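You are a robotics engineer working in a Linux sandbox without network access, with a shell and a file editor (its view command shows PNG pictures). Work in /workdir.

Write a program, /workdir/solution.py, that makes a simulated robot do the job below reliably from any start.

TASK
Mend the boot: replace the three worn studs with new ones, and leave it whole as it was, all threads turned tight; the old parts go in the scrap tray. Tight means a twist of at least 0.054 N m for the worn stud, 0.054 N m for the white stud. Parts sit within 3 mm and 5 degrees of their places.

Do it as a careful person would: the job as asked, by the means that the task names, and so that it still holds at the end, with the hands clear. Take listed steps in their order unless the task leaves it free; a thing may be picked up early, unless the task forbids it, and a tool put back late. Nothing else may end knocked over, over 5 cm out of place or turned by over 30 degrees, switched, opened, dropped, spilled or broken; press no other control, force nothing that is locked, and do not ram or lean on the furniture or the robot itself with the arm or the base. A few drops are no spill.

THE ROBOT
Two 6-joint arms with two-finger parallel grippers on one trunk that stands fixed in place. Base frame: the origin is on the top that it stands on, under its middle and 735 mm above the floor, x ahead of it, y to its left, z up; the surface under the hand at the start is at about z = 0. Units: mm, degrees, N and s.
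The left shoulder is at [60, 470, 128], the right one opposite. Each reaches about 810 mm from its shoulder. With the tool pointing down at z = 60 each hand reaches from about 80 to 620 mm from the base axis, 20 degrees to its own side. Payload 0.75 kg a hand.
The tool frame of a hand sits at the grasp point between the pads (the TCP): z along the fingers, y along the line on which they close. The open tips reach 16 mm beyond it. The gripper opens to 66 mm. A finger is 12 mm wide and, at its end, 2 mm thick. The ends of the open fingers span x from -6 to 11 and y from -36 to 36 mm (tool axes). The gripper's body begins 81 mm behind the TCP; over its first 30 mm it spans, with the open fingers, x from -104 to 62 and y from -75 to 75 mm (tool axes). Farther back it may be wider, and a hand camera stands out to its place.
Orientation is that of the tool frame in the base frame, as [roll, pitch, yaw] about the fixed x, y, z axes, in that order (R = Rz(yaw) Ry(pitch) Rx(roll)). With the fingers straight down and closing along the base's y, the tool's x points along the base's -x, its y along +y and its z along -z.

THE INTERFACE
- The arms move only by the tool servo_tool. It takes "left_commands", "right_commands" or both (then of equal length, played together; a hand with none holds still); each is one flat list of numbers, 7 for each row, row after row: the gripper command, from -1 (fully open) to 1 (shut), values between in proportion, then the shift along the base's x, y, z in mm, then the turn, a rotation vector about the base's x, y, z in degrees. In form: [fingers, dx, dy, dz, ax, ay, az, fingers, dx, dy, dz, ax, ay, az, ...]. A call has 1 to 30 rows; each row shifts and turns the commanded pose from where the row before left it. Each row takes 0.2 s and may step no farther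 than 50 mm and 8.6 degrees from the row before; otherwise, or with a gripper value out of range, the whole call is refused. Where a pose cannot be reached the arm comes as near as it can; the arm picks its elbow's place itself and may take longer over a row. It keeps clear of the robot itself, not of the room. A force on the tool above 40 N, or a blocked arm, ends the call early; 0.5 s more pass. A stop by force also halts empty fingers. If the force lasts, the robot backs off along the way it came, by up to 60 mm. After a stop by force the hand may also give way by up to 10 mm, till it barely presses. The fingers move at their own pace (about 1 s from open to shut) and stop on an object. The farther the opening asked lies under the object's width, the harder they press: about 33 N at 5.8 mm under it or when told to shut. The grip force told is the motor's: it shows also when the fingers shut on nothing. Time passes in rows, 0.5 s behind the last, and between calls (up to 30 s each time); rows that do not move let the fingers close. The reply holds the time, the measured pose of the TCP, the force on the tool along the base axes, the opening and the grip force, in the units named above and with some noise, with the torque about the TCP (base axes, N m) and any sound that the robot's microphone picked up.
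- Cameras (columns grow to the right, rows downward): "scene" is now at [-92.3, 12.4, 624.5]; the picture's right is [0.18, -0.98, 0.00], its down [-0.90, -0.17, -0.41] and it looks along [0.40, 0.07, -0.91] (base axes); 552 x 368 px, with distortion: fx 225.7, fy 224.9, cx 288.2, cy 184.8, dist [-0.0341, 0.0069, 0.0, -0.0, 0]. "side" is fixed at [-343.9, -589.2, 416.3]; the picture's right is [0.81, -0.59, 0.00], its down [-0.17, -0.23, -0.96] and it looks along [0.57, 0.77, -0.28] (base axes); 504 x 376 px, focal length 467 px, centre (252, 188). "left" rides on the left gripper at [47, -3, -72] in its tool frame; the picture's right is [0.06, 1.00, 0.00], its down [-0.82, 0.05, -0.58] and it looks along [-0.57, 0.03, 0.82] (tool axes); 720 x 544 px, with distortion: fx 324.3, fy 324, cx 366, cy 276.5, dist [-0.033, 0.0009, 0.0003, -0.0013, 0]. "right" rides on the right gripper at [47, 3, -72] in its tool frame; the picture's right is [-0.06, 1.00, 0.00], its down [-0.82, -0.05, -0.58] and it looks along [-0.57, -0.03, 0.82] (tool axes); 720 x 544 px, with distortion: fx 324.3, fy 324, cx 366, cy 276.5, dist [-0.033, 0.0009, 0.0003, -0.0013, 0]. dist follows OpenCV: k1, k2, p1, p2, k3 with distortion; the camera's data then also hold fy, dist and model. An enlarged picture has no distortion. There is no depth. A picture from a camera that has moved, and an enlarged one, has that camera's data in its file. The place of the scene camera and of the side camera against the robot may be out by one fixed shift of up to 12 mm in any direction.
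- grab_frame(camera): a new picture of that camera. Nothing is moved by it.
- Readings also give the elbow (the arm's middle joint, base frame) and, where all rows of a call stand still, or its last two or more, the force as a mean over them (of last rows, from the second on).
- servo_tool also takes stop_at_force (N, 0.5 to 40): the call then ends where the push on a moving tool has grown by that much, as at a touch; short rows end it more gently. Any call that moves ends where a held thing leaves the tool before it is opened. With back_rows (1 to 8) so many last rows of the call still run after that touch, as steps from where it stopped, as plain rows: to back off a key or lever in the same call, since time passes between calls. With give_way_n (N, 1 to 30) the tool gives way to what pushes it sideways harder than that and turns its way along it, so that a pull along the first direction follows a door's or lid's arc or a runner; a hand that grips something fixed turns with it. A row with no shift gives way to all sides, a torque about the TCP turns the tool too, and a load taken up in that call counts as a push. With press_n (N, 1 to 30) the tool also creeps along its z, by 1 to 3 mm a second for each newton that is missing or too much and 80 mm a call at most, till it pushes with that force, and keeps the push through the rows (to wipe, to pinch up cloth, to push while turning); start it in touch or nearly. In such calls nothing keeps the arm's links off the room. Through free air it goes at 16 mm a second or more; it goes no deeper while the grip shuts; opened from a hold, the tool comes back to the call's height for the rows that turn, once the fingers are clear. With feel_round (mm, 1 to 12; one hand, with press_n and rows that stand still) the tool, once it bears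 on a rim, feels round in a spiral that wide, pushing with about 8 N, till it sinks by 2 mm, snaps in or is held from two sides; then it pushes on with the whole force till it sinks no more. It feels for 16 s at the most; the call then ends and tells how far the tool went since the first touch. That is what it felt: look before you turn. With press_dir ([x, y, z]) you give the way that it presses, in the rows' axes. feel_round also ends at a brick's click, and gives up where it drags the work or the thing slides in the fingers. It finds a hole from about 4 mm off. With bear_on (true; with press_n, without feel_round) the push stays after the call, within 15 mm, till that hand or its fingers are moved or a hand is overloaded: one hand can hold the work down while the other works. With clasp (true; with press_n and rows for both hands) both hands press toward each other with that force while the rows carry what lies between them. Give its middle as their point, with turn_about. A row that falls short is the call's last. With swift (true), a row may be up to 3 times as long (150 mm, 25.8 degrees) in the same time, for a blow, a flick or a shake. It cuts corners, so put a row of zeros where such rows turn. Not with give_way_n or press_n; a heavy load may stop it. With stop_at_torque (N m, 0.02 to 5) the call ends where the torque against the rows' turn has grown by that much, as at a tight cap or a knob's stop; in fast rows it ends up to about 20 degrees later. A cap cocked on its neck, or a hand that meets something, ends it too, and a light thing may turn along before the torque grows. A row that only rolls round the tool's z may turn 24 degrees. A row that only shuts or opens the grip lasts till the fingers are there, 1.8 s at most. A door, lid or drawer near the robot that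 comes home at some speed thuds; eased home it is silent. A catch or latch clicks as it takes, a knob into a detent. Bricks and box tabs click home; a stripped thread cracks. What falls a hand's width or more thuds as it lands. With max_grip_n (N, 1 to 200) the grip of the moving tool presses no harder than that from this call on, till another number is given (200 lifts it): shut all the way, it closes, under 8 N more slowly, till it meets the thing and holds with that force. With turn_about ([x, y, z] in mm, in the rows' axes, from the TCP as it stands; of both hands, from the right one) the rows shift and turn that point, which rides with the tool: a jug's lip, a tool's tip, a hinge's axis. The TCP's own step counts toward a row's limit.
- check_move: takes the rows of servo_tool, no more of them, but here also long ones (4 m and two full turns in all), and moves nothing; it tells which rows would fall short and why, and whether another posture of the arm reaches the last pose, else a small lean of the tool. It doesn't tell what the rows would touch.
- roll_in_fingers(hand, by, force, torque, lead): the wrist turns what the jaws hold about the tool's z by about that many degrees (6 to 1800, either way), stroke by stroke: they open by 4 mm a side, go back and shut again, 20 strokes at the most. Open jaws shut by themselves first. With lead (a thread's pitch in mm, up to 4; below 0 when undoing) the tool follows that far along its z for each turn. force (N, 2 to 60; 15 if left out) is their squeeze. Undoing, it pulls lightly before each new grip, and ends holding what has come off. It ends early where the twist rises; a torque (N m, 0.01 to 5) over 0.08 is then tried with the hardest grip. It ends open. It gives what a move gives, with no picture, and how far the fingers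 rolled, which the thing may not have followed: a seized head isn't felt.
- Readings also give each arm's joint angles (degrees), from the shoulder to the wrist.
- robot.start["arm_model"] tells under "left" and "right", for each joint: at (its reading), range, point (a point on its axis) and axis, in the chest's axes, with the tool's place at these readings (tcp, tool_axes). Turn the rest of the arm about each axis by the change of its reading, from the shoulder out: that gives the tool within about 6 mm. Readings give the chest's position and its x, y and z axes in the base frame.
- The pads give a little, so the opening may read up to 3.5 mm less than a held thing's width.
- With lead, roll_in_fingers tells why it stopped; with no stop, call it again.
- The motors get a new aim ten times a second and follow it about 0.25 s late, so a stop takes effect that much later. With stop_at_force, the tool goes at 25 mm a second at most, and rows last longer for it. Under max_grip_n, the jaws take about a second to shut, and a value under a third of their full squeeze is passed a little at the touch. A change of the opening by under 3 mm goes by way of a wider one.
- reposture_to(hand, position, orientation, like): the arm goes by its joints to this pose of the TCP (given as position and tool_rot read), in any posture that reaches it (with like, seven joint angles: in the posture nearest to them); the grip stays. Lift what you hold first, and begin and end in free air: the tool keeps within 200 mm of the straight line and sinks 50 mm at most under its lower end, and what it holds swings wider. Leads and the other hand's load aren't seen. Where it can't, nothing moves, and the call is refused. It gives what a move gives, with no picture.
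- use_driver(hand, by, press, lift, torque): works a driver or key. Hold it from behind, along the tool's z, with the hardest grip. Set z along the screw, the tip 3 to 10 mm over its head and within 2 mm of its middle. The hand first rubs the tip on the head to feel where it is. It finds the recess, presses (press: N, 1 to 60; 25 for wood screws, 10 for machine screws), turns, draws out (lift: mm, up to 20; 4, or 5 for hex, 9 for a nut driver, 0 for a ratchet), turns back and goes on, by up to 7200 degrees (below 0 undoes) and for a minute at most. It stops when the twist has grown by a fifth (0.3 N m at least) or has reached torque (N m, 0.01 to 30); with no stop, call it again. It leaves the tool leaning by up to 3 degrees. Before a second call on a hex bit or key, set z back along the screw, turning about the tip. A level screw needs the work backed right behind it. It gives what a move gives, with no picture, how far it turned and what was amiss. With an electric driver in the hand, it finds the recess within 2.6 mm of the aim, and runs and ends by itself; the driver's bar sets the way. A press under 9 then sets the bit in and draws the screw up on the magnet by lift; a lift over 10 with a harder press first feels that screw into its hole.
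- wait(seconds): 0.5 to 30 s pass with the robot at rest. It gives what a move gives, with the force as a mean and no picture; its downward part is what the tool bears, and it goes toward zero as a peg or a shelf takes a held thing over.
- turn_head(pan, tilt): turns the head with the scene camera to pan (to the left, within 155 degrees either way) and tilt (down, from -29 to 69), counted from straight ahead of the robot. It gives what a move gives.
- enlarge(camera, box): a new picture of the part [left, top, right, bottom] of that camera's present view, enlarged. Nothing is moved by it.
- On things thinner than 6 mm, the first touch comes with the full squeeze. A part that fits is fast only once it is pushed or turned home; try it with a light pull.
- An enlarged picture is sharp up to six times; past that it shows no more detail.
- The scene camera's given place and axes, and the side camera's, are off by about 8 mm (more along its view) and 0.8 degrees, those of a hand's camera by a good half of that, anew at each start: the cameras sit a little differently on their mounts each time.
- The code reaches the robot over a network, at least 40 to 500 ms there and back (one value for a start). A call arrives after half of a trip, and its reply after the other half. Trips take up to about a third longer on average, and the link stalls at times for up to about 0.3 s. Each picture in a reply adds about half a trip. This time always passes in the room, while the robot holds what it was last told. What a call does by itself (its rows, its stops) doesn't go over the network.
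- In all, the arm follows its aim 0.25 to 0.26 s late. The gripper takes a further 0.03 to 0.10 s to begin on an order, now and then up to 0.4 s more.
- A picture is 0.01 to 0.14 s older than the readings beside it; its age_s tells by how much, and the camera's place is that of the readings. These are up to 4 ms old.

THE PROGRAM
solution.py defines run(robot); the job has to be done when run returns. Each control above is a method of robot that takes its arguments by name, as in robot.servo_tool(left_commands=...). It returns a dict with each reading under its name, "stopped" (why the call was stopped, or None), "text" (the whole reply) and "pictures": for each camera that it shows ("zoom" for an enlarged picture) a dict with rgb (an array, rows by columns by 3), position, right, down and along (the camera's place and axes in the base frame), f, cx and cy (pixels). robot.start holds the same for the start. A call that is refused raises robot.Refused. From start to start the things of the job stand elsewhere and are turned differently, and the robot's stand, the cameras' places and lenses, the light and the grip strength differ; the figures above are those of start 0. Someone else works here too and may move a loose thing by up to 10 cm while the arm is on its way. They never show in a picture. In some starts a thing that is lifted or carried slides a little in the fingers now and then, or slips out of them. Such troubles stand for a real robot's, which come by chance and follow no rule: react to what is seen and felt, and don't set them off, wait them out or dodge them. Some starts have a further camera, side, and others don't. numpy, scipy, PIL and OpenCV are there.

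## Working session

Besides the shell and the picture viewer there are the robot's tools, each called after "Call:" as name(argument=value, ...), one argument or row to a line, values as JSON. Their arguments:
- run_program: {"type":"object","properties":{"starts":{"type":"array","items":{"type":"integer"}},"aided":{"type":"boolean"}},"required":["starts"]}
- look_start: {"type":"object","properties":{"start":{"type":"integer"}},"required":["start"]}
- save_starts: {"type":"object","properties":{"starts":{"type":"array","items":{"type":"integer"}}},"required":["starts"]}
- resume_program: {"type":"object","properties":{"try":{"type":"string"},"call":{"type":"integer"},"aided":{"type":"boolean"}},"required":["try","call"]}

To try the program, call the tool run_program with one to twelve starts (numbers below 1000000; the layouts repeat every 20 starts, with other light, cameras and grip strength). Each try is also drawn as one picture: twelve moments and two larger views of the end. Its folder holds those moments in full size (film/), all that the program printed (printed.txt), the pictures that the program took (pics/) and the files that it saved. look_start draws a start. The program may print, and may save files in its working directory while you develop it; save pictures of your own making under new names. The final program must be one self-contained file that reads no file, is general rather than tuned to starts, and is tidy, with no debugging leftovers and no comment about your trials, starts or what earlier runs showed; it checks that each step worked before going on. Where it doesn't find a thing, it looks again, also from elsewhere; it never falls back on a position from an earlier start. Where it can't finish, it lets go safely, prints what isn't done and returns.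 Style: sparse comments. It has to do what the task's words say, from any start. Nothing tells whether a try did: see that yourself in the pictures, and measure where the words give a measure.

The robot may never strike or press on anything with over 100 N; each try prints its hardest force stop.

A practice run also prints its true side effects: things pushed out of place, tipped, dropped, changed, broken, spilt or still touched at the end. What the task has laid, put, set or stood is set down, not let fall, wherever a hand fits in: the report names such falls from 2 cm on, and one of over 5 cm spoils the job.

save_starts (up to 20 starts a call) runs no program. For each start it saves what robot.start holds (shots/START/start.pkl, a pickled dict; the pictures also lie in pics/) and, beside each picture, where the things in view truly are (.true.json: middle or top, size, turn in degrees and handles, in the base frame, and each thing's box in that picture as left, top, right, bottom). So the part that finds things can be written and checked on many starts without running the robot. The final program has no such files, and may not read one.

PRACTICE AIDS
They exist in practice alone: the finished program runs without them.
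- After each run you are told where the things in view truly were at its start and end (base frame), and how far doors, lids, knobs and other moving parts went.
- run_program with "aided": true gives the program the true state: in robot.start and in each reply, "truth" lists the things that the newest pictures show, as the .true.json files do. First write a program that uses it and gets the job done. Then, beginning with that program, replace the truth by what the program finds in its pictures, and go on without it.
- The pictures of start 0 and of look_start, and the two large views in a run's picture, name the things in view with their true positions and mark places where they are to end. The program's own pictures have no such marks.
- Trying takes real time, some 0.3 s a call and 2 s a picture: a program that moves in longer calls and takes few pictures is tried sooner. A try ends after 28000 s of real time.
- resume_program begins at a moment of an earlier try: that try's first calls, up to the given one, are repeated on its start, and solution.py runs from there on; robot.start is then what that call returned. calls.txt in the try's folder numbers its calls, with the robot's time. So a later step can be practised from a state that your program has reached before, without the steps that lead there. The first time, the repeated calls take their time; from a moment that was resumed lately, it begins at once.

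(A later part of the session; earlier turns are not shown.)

Call:
run_program(
  starts=[710,830,801,802,807,809,811,812,815,816,818,819],
  aided=false,
)

```text
start 710: the program ran to its end; ended at 1062 s after 570 calls; force stops 0; side effects: none; picture: runs/053_start710/film.png
truly, at the start (base frame, mm): white stud middle [247.0, -161.0, 31.0], turned -90.0 degrees; white stud middle [286.0, -48.0, 140.0], turned -90.0 degrees; white stud middle [228.0, 10.0, 140.0], turned -90.0 degrees; white stud middle [247.0, -208.0, 31.0], turned -90.0 degrees; white stud middle [247.0, -255.0, 31.0], turned -90.0 degrees; white stud middle [278.0, 140.0, 140.0], turned -90.0 degrees; worn stud middle [234.0, -48.0, 137.0], turned -90.0 degrees; worn stud middle [286.0, 10.0, 137.0], turned -90.0 degrees; worn stud middle [235.0, 140.0, 137.0], turned -90.0 degrees; scrap tray top [257.0, 287.0, 12.0], turned -87.0 degrees; boot stand middle [257.0, 42.0, 71.0], turned -90.0 degrees; stud block middle [247.0, -208.0, 16.0], turned -90.0 degrees; scrap tray middle [257.0, 287.0, 19.0], turned -87.0 degrees; red work board middle [257.0, 42.0, 4.0], turned -90.0 degrees; stud leaflet middle [571.0, 167.0, 133.0], turned -88.0 degrees
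truly, at the end (base frame, mm): white stud middle [285.0, 10.0, 140.0], turned -122.0 degrees; white stud middle [285.0, -48.0, 140.0], turned -90.0 degrees; white stud middle [227.0, 10.0, 140.0], turned -90.0 degrees; white stud middle [233.0, -48.0, 140.0], turned -180.0 degrees; white stud middle [235.0, 140.0, 140.0], turned 171.0 degrees; white stud middle [278.0, 140.0, 140.0], turned -90.0 degrees; worn stud middle [258.0, 277.0, 21.0], turned 106.0 degrees; worn stud middle [244.0, 315.0, 20.0], turned 112.0 degrees; worn stud middle [268.0, 307.0, 21.0], turned 111.0 degrees; scrap tray top [257.0, 287.0, 12.0], turned -87.0 degrees; scrap tray middle [257.0, 287.0, 19.0], turned -87.0 degrees; stud block middle [247.0, -208.0, 16.0], turned -90.0 degrees; stud leaflet middle [571.0, 167.0, 133.0], turned -88.0 degrees; boot stand middle [256.0, 42.0, 71.0], turned -90.0 degrees
Done: three new studs are tight, the worn ones lie in the tray.

start 830: the program ran to its end; ended at 982 s after 621 calls; force stops 0; side effects: none; picture: runs/053_start830/film.png
truly, at the start (base frame, mm): white stud middle [247.0, -161.0, 31.0], turned -90.0 degrees; white stud middle [286.0, -48.0, 140.0], turned -90.0 degrees; white stud middle [228.0, 10.0, 140.0], turned -90.0 degrees; white stud middle [247.0, -208.0, 31.0], turned -90.0 degrees; white stud middle [247.0, -255.0, 31.0], turned -90.0 degrees; white stud middle [278.0, 140.0, 140.0], turned -90.0 degrees; worn stud middle [234.0, -48.0, 137.0], turned -90.0 degrees; worn stud middle [286.0, 10.0, 137.0], turned -90.0 degrees; worn stud middle [235.0, 140.0, 137.0], turned -90.0 degrees; scrap tray top [257.0, 287.0, 12.0], turned -87.0 degrees; boot stand middle [257.0, 42.0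, 71.0], turned -90.0 degrees; stud block middle [247.0, -208.0, 16.0], turned -90.0 degrees; scrap tray middle [257.0, 287.0, 19.0], turned -87.0 degrees; red work board middle [257.0, 42.0, 4.0], turned -90.0 degrees; stud leaflet middle [571.0, 167.0, 133.0], turned -88.0 degrees
truly, at the end (base frame, mm): white stud middle [285.0, 10.0, 140.0], turned -122.0 degrees; white stud middle [285.0, -48.0, 140.0], turned -90.0 degrees; white stud middle [227.0, 10.0, 140.0], turned -90.0 degrees; white stud middle [233.0, -48.0, 140.0], turned -178.0 degrees; white stud middle [235.0, 140.0, 140.0], turned 171.0 degrees; white stud middle [278.0, 140.0, 140.0], turned -90.0 degrees; worn stud middle [251.0, 279.0, 21.0], turned 165.0 degrees; worn stud middle [247.0, 308.0, 21.0], turned 108.0 degrees; worn stud middle [267.0, 300.0, 21.0], turned 109.0 degrees; scrap tray top [257.0, 287.0, 12.0], turned -87.0 degrees; scrap tray middle [257.0, 287.0, 19.0], turned -87.0 degrees; stud block middle [247.0, -208.0, 16.0], turned -90.0 degrees; stud leaflet middle [571.0, 167.0, 133.0], turned -88.0 degrees; boot stand middle [256.0, 42.0, 71.0], turned -90.0 degrees
Done: three new studs are tight, the worn ones lie in the tray.

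start 801: the program ran to its end; ended at 908 s after 572 calls; force stops 0; side effects: none; picture: runs/053_start801/film.png
truly, at the start (base frame, mm): white stud middle [197.0, -161.0, 31.0], turned -90.0 degrees; white stud middle [236.0, -48.0, 140.0], turned -90.0 degrees; white stud middle [178.0, 10.0, 140.0], turned -90.0 degrees; white stud middle [197.0, -208.0, 31.0], turned -90.0 degrees; white stud middle [197.0, -255.0, 31.0], turned -90.0 degrees; white stud middle [228.0, 140.0, 140.0], turned -90.0 degrees; worn stud middle [184.0, -48.0, 137.0], turned -90.0 degrees; worn stud middle [236.0, 10.0, 137.0], turned -90.0 degrees; worn stud middle [185.0, 140.0, 137.0], turned -90.0 degrees; scrap tray top [207.0, 287.0, 12.0], turned -87.0 degrees; boot stand middle [207.0, 42.0, 71.0], turned -90.0 degrees; red work board middle [207.0, 42.0, 4.0], turned -90.0 degrees; stud leaflet middle [483.0, 66.0, 133.0], turned -80.0 degrees; scrap tray middle [207.0, 287.0, 19.0], turned -87.0 degrees; stud block middle [197.0, -208.0, 16.0], turned -90.0 degrees
truly, at the end (base frame, mm): white stud middle [235.0, 10.0, 140.0], turned -115.0 degrees; white stud middle [235.0, -48.0, 140.0], turned -90.0 degrees; white stud middle [177.0, 10.0, 140.0], turned -90.0 degrees; white stud middle [183.0, -48.0, 140.0], turned 128.0 degrees; white stud middle [185.0, 140.0, 140.0], turned 167.0 degrees; white stud middle [228.0, 140.0, 140.0], turned -90.0 degrees; worn stud middle [218.0, 277.0, 21.0], turned 100.0 degrees; worn stud middle [196.0, 307.0, 21.0], turned 105.0 degrees; worn stud middle [196.0, 271.0, 21.0], turned 114.0 degrees; scrap tray top [207.0, 287.0, 12.0], turned -87.0 degrees; scrap tray middle [207.0, 287.0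, 19.0], turned -87.0 degrees; stud block middle [197.0, -208.0, 16.0], turned -90.0 degrees; boot stand middle [207.0, 42.0, 71.0], turned -90.0 degrees
Done: three new studs are tight, the worn ones lie in the tray.

start 802: the program ran to its end; ended at 937 s after 597 calls; force stops 0; side effects: none; picture: runs/053_start802/film.png
truly, at the start (base frame, mm): white stud middle [247.0, -161.0, 31.0], turned -90.0 degrees; white stud middle [286.0, -48.0, 140.0], turned -90.0 degrees; white stud middle [228.0, 10.0, 140.0], turned -90.0 degrees; white stud middle [247.0, -208.0, 31.0], turned -90.0 degrees; white stud middle [247.0, -255.0, 31.0], turned -90.0 degrees; white stud middle [278.0, 140.0, 140.0], turned -90.0 degrees; worn stud middle [234.0, -48.0, 137.0], turned -90.0 degrees; worn stud middle [286.0, 10.0, 137.0], turned -90.0 degrees; worn stud middle [235.0, 140.0, 137.0], turned -90.0 degrees; scrap tray top [257.0, 287.0, 12.0], turned -87.0 degrees; boot stand middle [257.0, 42.0, 71.0], turned -90.0 degrees; stud block middle [247.0, -208.0, 16.0], turned -90.0 degrees; red work board middle [257.0, 42.0, 4.0], turned -90.0 degrees; scrap tray middle [257.0, 287.0, 19.0], turned -87.0 degrees; stud leaflet middle [534.0, -20.0, 133.0], turned -80.0 degrees
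truly, at the end (base frame, mm): white stud middle [286.0, 11.0, 140.0], turned -117.0 degrees; white stud middle [285.0, -47.0, 140.0], turned -90.0 degrees; white stud middle [228.0, 11.0, 140.0], turned -90.0 degrees; white stud middle [233.0, -47.0, 140.0], turned -173.0 degrees; white stud middle [235.0, 141.0, 140.0], turned 168.0 degrees; white stud middle [278.0, 141.0, 140.0], turned -90.0 degrees; worn stud middle [267.0, 280.0, 21.0], turned 166.0 degrees; worn stud middle [239.0, 315.0, 20.0], turned 93.0 degrees; worn stud middle [267.0, 311.0, 21.0], turned 108.0 degrees; scrap tray top [257.0, 287.0, 12.0], turned -87.0 degrees; scrap tray middle [257.0, 287.0, 19.0], turned -87.0 degrees; stud block middle [247.0, -208.0, 16.0], turned -90.0 degrees; boot stand middle [257.0, 43.0, 71.0], turned -90.0 degrees
Done: three new studs are tight, the worn ones lie in the tray.

start 807: the program ran to its end; ended at 1112 s after 613 calls; force stops 0; side effects: none; picture: runs/053_start807/film.png
truly, at the start (base frame, mm): white stud middle [247.0, -161.0, 31.0], turned -90.0 degrees; white stud middle [286.0, -48.0, 140.0], turned -90.0 degrees; white stud middle [228.0, 10.0, 140.0], turned -90.0 degrees; white stud middle [247.0, -208.0, 31.0], turned -90.0 degrees; white stud middle [247.0, -255.0, 31.0], turned -90.0 degrees; white stud middle [278.0, 140.0, 140.0], turned -90.0 degrees; worn stud middle [234.0, -48.0, 137.0], turned -90.0 degrees; worn stud middle [286.0, 10.0, 137.0], turned -90.0 degrees; worn stud middle [235.0, 140.0, 137.0], turned -90.0 degrees; scrap tray top [384.0, 110.0, 9.0], turned -76.0 degrees; boot stand middle [257.0, 42.0, 71.0], turned -90.0 degrees; stud block middle [247.0, -208.0,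 16.0], turned -90.0 degrees; red work board middle [257.0, 42.0, 4.0], turned -90.0 degrees; scrap tray middle [385.0, 110.0, 16.0], turned -76.0 degrees; stud leaflet middle [567.0, 112.0, 133.0], turned -93.0 degrees
truly, at the end (base frame, mm): white stud middle [285.0, 11.0, 140.0], turned -121.0 degrees; white stud middle [285.0, -47.0, 140.0], turned -90.0 degrees; white stud middle [227.0, 11.0, 140.0], turned -90.0 degrees; white stud middle [233.0, -47.0, 140.0], turned -178.0 degrees; white stud middle [235.0, 141.0, 140.0], turned 169.0 degrees; white stud middle [278.0, 141.0, 140.0], turned -90.0 degrees; worn stud middle [409.0, 91.0, 15.0], turned -130.0 degrees; worn stud middle [399.0, 135.0, 16.0], turned 107.0 degrees; worn stud middle [392.0, 104.0, 17.0], turned 155.0 degrees; scrap tray top [384.0, 110.0, 9.0], turned -76.0 degrees; stud block middle [247.0, -208.0, 16.0], turned -90.0 degrees; scrap tray middle [385.0, 110.0, 16.0], turned -76.0 degrees; boot stand middle [256.0, 43.0, 71.0], turned -90.0 degrees
Done: three new studs are tight, the worn ones lie in the tray.

start 809: the program ran to its end; ended at 1138 s after 678 calls; force stops 0; side effects: none; picture: runs/053_start809/film.png
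truly, at the start (base frame, mm): white stud middle [297.0, -161.0, 31.0], turned -90.0 degrees; white stud middle [336.0, -48.0, 140.0], turned -90.0 degrees; white stud middle [278.0, 10.0, 140.0], turned -90.0 degrees; white stud middle [297.0, -208.0, 31.0], turned -90.0 degrees; white stud middle [297.0, -255.0, 31.0], turned -90.0 degrees; white stud middle [328.0, 140.0, 140.0], turned -90.0 degrees; worn stud middle [284.0, -48.0, 137.0], turned -90.0 degrees; worn stud middle [336.0, 10.0, 137.0], turned -90.0 degrees; worn stud middle [285.0, 140.0, 137.0], turned -90.0 degrees; scrap tray top [307.0, 287.0, 12.0], turned -87.0 degrees; boot stand middle [307.0, 42.0, 71.0], turned -90.0 degrees; red work board middle [307.0, 42.0, 4.0], turned -90.0 degrees; stud block middle [297.0, -208.0, 16.0], turned -90.0 degrees; scrap tray middle [307.0, 287.0, 19.0], turned -87.0 degrees; stud leaflet middle [587.0, 139.0, 133.0], turned -101.0 degrees
truly, at the end (base frame, mm): white stud middle [335.0, 11.0, 140.0], turned -154.0 degrees; white stud middle [335.0, -47.0, 140.0], turned -90.0 degrees; white stud middle [277.0, 11.0, 140.0], turned -90.0 degrees; white stud middle [283.0, -47.0, 140.0], turned 174.0 degrees; white stud middle [284.0, 141.0, 140.0], turned -123.0 degrees; white stud middle [327.0, 141.0, 140.0], turned -90.0 degrees; worn stud middle [323.0, 285.0, 20.0], turned 153.0 degrees; worn stud middle [299.0, 307.0, 21.0], turned 113.0 degrees; worn stud middle [307.0, 262.0, 21.0], turned -162.0 degrees; scrap tray top [307.0, 287.0, 12.0], turned -87.0 degrees; scrap tray middle [307.0, 287.0, 19.0], turned -87.0 degrees; stud block middle [297.0, -208.0, 16.0], turned -90.0 degrees; boot stand middle [306.0, 43.0, 71.0], turned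 -90.0 degrees
Trouble: the right hand does not get to its place
Done: three new studs are tight, the worn ones lie in the tray.

start 811: the program ran to its end; ended at 916 s after 572 calls; force stops 0; side effects: none; picture: runs/053_start811/film.png
truly, at the start (base frame, mm): white stud middle [147.0, -211.0, 31.0], turned -90.0 degrees; white stud middle [186.0, -98.0, 140.0], turned -90.0 degrees; white stud middle [128.0, -40.0, 140.0], turned -90.0 degrees; white stud middle [147.0, -258.0, 31.0], turned -90.0 degrees; white stud middle [147.0, -305.0, 31.0], turned -90.0 degrees; white stud middle [178.0, 90.0, 140.0], turned -90.0 degrees; worn stud middle [134.0, -98.0, 137.0], turned -90.0 degrees; worn stud middle [186.0, -40.0, 137.0], turned -90.0 degrees; worn stud middle [135.0, 90.0, 137.0], turned -90.0 degrees; scrap tray top [157.0, 237.0, 12.0], turned -87.0 degrees; stud block middle [147.0, -258.0, 16.0], turned -90.0 degrees; stud leaflet middle [483.0, -68.0, 133.0], turned -93.0 degrees; boot stand middle [157.0, -8.0, 71.0], turned -90.0 degrees; red work board middle [157.0, -8.0, 4.0], turned -90.0 degrees; scrap tray middle [157.0, 237.0, 19.0], turned -87.0 degrees
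truly, at the end (base frame, mm): white stud middle [186.0, -41.0, 140.0], turned -111.0 degrees; white stud middle [186.0, -99.0, 140.0], turned -90.0 degrees; white stud middle [128.0, -41.0, 140.0], turned -90.0 degrees; white stud middle [134.0, -99.0, 140.0], turned -166.0 degrees; white stud middle [135.0, 89.0, 140.0], turned 112.0 degrees; white stud middle [178.0, 89.0, 140.0], turned -90.0 degrees; worn stud middle [173.0, 220.0, 21.0], turned 164.0 degrees; worn stud middle [149.0, 262.0, 20.0], turned 92.0 degrees; worn stud middle [171.0, 245.0, 21.0], turned 92.0 degrees; scrap tray top [157.0, 237.0, 12.0], turned -87.0 degrees; stud block middle [147.0, -258.0, 16.0], turned -90.0 degrees; scrap tray middle [157.0, 237.0, 19.0], turned -87.0 degrees
Done: three new studs are tight, the worn ones lie in the tray.

start 812: the program ran to its end; ended at 906 s after 566 calls; force stops 0; side effects: none; picture: runs/053_start812/film.png
truly, at the start (base frame, mm): white stud middle [147.0, -161.0, 31.0], turned -90.0 degrees; white stud middle [186.0, -48.0, 140.0], turned -90.0 degrees; white stud middle [128.0, 10.0, 140.0], turned -90.0 degrees; white stud middle [147.0, -208.0, 31.0], turned -90.0 degrees; white stud middle [147.0, -255.0, 31.0], turned -90.0 degrees; white stud middle [178.0, 140.0, 140.0], turned -90.0 degrees; worn stud middle [134.0, -48.0, 137.0], turned -90.0 degrees; worn stud middle [186.0, 10.0, 137.0], turned -90.0 degrees; worn stud middle [135.0, 140.0, 137.0], turned -90.0 degrees; scrap tray top [157.0, 287.0, 12.0], turned -87.0 degrees; boot stand middle [157.0, 42.0, 71.0], turned -90.0 degrees; stud leaflet middle [428.0, 42.0, 133.0], turned -103.0 degrees; red work board middle [157.0, 42.0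, 4.0], turned -90.0 degrees; stud block middle [147.0, -208.0, 16.0], turned -90.0 degrees; scrap tray middle [157.0, 287.0, 19.0], turned -87.0 degrees
truly, at the end (base frame, mm): white stud middle [185.0, 10.0, 140.0], turned -111.0 degrees; white stud middle [185.0, -48.0, 140.0], turned -90.0 degrees; white stud middle [127.0, 11.0, 140.0], turned -90.0 degrees; white stud middle [133.0, -47.0, 140.0], turned 74.0 degrees; white stud middle [135.0, 141.0, 140.0], turned 155.0 degrees; white stud middle [178.0, 140.0, 140.0], turned -90.0 degrees; worn stud middle [169.0, 280.0, 21.0], turned 163.0 degrees; worn stud middle [172.0, 307.0, 20.0], turned 80.0 degrees; worn stud middle [152.0, 283.0, 20.0], turned 110.0 degrees; scrap tray top [157.0, 287.0, 12.0], turned -87.0 degrees; scrap tray middle [157.0, 287.0, 19.0], turned -87.0 degrees; stud block middle [147.0, -208.0, 16.0], turned -90.0 degrees; stud leaflet middle [428.0, 42.0, 133.0], turned -103.0 degrees; boot stand middle [156.0, 42.0, 71.0], turned -90.0 degrees
Done: three new studs are tight, the worn ones lie in the tray.

start 815: the program ran to its end; ended at 995 s after 588 calls; force stops 0; side effects: none; picture: runs/053_start815/film.png
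truly, at the start (base frame, mm): white stud middle [197.0, -161.0, 31.0], turned -90.0 degrees; white stud middle [236.0, -48.0, 140.0], turned -90.0 degrees; white stud middle [178.0, 10.0, 140.0], turned -90.0 degrees; white stud middle [197.0, -208.0, 31.0], turned -90.0 degrees; white stud middle [197.0, -255.0, 31.0], turned -90.0 degrees; white stud middle [228.0, 140.0, 140.0], turned -90.0 degrees; worn stud middle [184.0, -48.0, 137.0], turned -90.0 degrees; worn stud middle [236.0, 10.0, 137.0], turned -90.0 degrees; worn stud middle [185.0, 140.0, 137.0], turned -90.0 degrees; scrap tray top [223.0, 236.0, 12.0], turned 178.0 degrees; boot stand middle [207.0, 42.0, 71.0], turned -90.0 degrees; scrap tray middle [223.0, 236.0, 19.0], turned 178.0 degrees; stud block middle [197.0, -208.0, 16.0], turned -90.0 degrees; red work board middle [207.0, 42.0, 4.0], turned -90.0 degrees; stud leaflet middle [493.0, 32.0, 133.0], turned -83.0 degrees
truly, at the end (base frame, mm): white stud middle [235.0, 10.0, 140.0], turned -116.0 degrees; white stud middle [235.0, -48.0, 140.0], turned -90.0 degrees; white stud middle [177.0, 10.0, 140.0], turned -90.0 degrees; white stud middle [183.0, -48.0, 140.0], turned -172.0 degrees; white stud middle [185.0, 140.0, 140.0], turned 163.0 degrees; white stud middle [228.0, 140.0, 140.0], turned -90.0 degrees; worn stud middle [201.0, 250.0, 21.0], turned 107.0 degrees; worn stud middle [234.0, 249.0, 20.0], turned 126.0 degrees; worn stud middle [255.0, 258.0, 20.0], turned -175.0 degrees; scrap tray top [223.0, 236.0, 12.0], turned 178.0 degrees; scrap tray middle [223.0, 236.0, 19.0], turned 178.0 degrees; stud block middle [197.0, -208.0, 16.0], turned -90.0 degrees; boot stand middle [207.0, 42.0, 71.0], turned -90.0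 degrees
Done: three new studs are tight, the worn ones lie in the tray.

start 816: the program ran to its end; ended at 1054 s after 631 calls; force stops 0; side effects: none; picture: runs/053_start816/film.png
truly, at the start (base frame, mm): white stud middle [297.0, -211.0, 31.0], turned -90.0 degrees; white stud middle [336.0, -98.0, 140.0], turned -90.0 degrees; white stud middle [278.0, -40.0, 140.0], turned -90.0 degrees; white stud middle [297.0, -258.0, 31.0], turned -90.0 degrees; white stud middle [297.0, -305.0, 31.0], turned -90.0 degrees; white stud middle [328.0, 90.0, 140.0], turned -90.0 degrees; worn stud middle [284.0, -98.0, 137.0], turned -90.0 degrees; worn stud middle [336.0, -40.0, 137.0], turned -90.0 degrees; worn stud middle [285.0, 90.0, 137.0], turned -90.0 degrees; scrap tray top [307.0, 237.0, 12.0], turned -87.0 degrees; boot stand middle [307.0, -8.0, 71.0], turned -90.0 degrees; stud block middle [297.0, -258.0, 16.0], turned -90.0 degrees; red work board middle [307.0, -8.0, 4.0], turned -90.0 degrees; scrap tray middle [307.0, 237.0, 19.0], turned -87.0 degrees; stud leaflet middle [572.0, 79.0, 133.0], turned -91.0 degrees
truly, at the end (base frame, mm): white stud middle [335.0, -40.0, 140.0], turned -124.0 degrees; white stud middle [335.0, -98.0, 140.0], turned -90.0 degrees; white stud middle [277.0, -40.0, 140.0], turned -90.0 degrees; white stud middle [285.0, 90.0, 140.0], turned 101.0 degrees; white stud middle [283.0, -98.0, 140.0], turned 119.0 degrees; white stud middle [328.0, 90.0, 140.0], turned -90.0 degrees; worn stud middle [318.0, 222.0, 20.0], turned 177.0 degrees; worn stud middle [296.0, 254.0, 20.0], turned 177.0 degrees; worn stud middle [296.0, 234.0, 21.0], turned 106.0 degrees; scrap tray top [307.0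, 237.0, 12.0], turned -87.0 degrees; stud block middle [297.0, -258.0, 16.0], turned -90.0 degrees; scrap tray middle [307.0, 237.0, 19.0], turned -87.0 degrees
Done: three new studs are tight, the worn ones lie in the tray.

start 818: the program ran to its end; ended at 1064 s after 596 calls; force stops 0; side effects: none; picture: runs/053_start818/film.png
truly, at the start (base frame, mm): white stud middle [247.0, -161.0, 31.0], turned -90.0 degrees; white stud middle [286.0, -48.0, 140.0], turned -90.0 degrees; white stud middle [228.0, 10.0, 140.0], turned -90.0 degrees; white stud middle [247.0, -208.0, 31.0], turned -90.0 degrees; white stud middle [247.0, -255.0, 31.0], turned -90.0 degrees; white stud middle [278.0, 140.0, 140.0], turned -90.0 degrees; worn stud middle [234.0, -48.0, 137.0], turned -90.0 degrees; worn stud middle [286.0, 10.0, 137.0], turned -90.0 degrees; worn stud middle [235.0, 140.0, 137.0], turned -90.0 degrees; scrap tray top [257.0, 287.0, 12.0], turned -87.0 degrees; boot stand middle [257.0, 42.0, 71.0], turned -90.0 degrees; stud block middle [247.0, -208.0, 16.0], turned -90.0 degrees; red work board middle [257.0, 42.0, 4.0], turned -90.0 degrees; scrap tray middle [257.0, 287.0, 19.0], turned -87.0 degrees; stud leaflet middle [555.0, 58.0, 133.0], turned -80.0 degrees
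truly, at the end (base frame, mm): white stud middle [233.0, -48.0, 140.0], turned -119.0 degrees; white stud middle [285.0, -48.0, 140.0], turned -90.0 degrees; white stud middle [227.0, 10.0, 140.0], turned -90.0 degrees; white stud middle [285.0, 10.0, 140.0], turned 178.0 degrees; white stud middle [235.0, 140.0, 140.0], turned 168.0 degrees; white stud middle [278.0, 140.0, 140.0], turned -90.0 degrees; worn stud middle [247.0, 303.0, 20.0], turned 168.0 degrees; worn stud middle [270.0, 281.0, 21.0], turned 104.0 degrees; worn stud middle [272.0, 317.0, 20.0], turned 116.0 degrees; scrap tray top [257.0, 287.0, 12.0], turned -87.0 degrees; scrap tray middle [257.0, 287.0, 19.0], turned -87.0 degrees; stud block middle [247.0, -208.0, 16.0], turned -90.0 degrees; boot stand middle [256.0, 42.0, 71.0], turned -90.0 degrees
Done: three new studs are tight, the worn ones lie in the tray.

start 819: the program ran to its end; ended at 1059 s after 604 calls; force stops 0; side effects: none; picture: runs/053_start819/film.png
truly, at the start (base frame, mm): white stud middle [197.0, -161.0, 31.0], turned -90.0 degrees; white stud middle [236.0, -48.0, 140.0], turned -90.0 degrees; white stud middle [178.0, 10.0, 140.0], turned -90.0 degrees; white stud middle [197.0, -208.0, 31.0], turned -90.0 degrees; white stud middle [197.0, -255.0, 31.0], turned -90.0 degrees; white stud middle [228.0, 140.0, 140.0], turned -90.0 degrees; worn stud middle [184.0, -48.0, 137.0], turned -90.0 degrees; worn stud middle [236.0, 10.0, 137.0], turned -90.0 degrees; worn stud middle [185.0, 140.0, 137.0], turned -90.0 degrees; scrap tray top [207.0, 287.0, 12.0], turned -87.0 degrees; boot stand middle [207.0, 42.0, 71.0], turned -90.0 degrees; stud leaflet middle [481.0, -6.0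, 133.0], turned -101.0 degrees; stud block middle [197.0, -208.0, 16.0], turned -90.0 degrees; red work board middle [207.0, 42.0, 4.0], turned -90.0 degrees; scrap tray middle [207.0, 287.0, 19.0], turned -87.0 degrees
truly, at the end (base frame, mm): white stud middle [235.0, 10.0, 140.0], turned -115.0 degrees; white stud middle [235.0, -48.0, 140.0], turned -90.0 degrees; white stud middle [177.0, 10.0, 140.0], turned -90.0 degrees; white stud middle [183.0, -48.0, 140.0], turned 128.0 degrees; white stud middle [184.0, 140.0, 140.0], turned 165.0 degrees; white stud middle [227.0, 140.0, 140.0], turned -90.0 degrees; worn stud middle [221.0, 278.0, 21.0], turned 103.0 degrees; worn stud middle [193.0, 306.0, 21.0], turned 104.0 degrees; worn stud middle [197.0, 270.0, 21.0], turned 114.0 degrees; scrap tray top [207.0, 286.0, 12.0], turned -87.0 degrees; scrap tray middle [207.0, 286.0, 19.0], turned -87.0 degrees; stud block middle [197.0, -208.0, 16.0], turned -90.0 degrees; boot stand middle [206.0, 42.0, 71.0], turned -90.0 degrees
Done: three new studs are tight, the worn ones lie in the tray.
```

View /workdir/runs/053_start809/film.png

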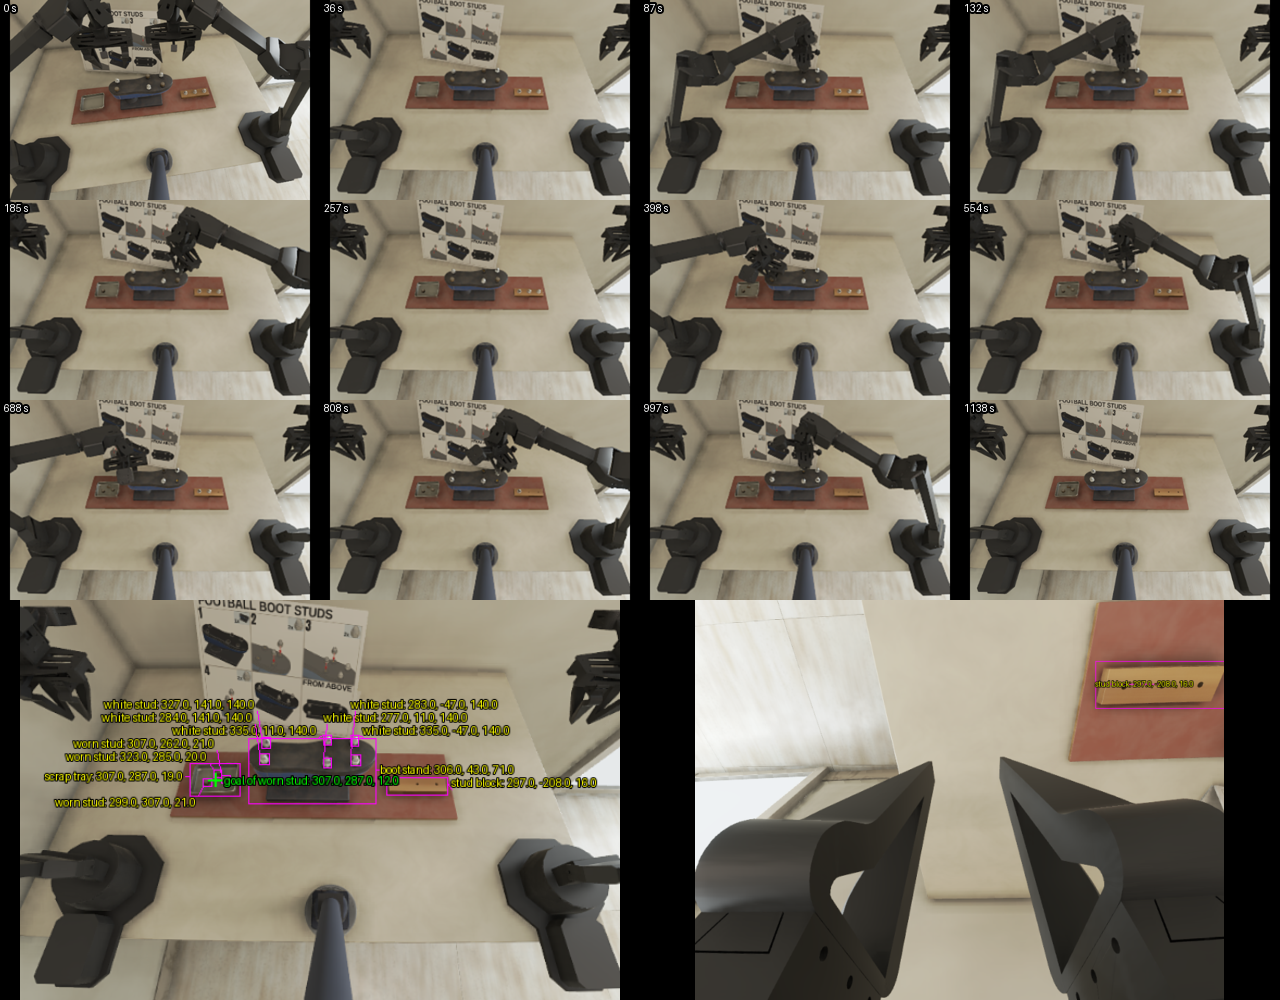

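```bash
cd /workdir; cmp solution.py dev/sol_v4.py && echo same; cat runs/053_start809/printed.txt; grep -n "reposture_to" runs/053_start809/calls.txt | awk '{print $2}' | tr '\n' ' '
```

```text
same
Trouble: the right hand does not get to its place
Done: three new studs are tight, the worn ones lie in the tray.
0.9 6.8 53.8 160.8 186.9 263.8 355.4 378.2 474.1 505.8 527.4 570.1 600.4 749.0 767.7 795.6 810.1 950.4 968.9 1020.0 
```

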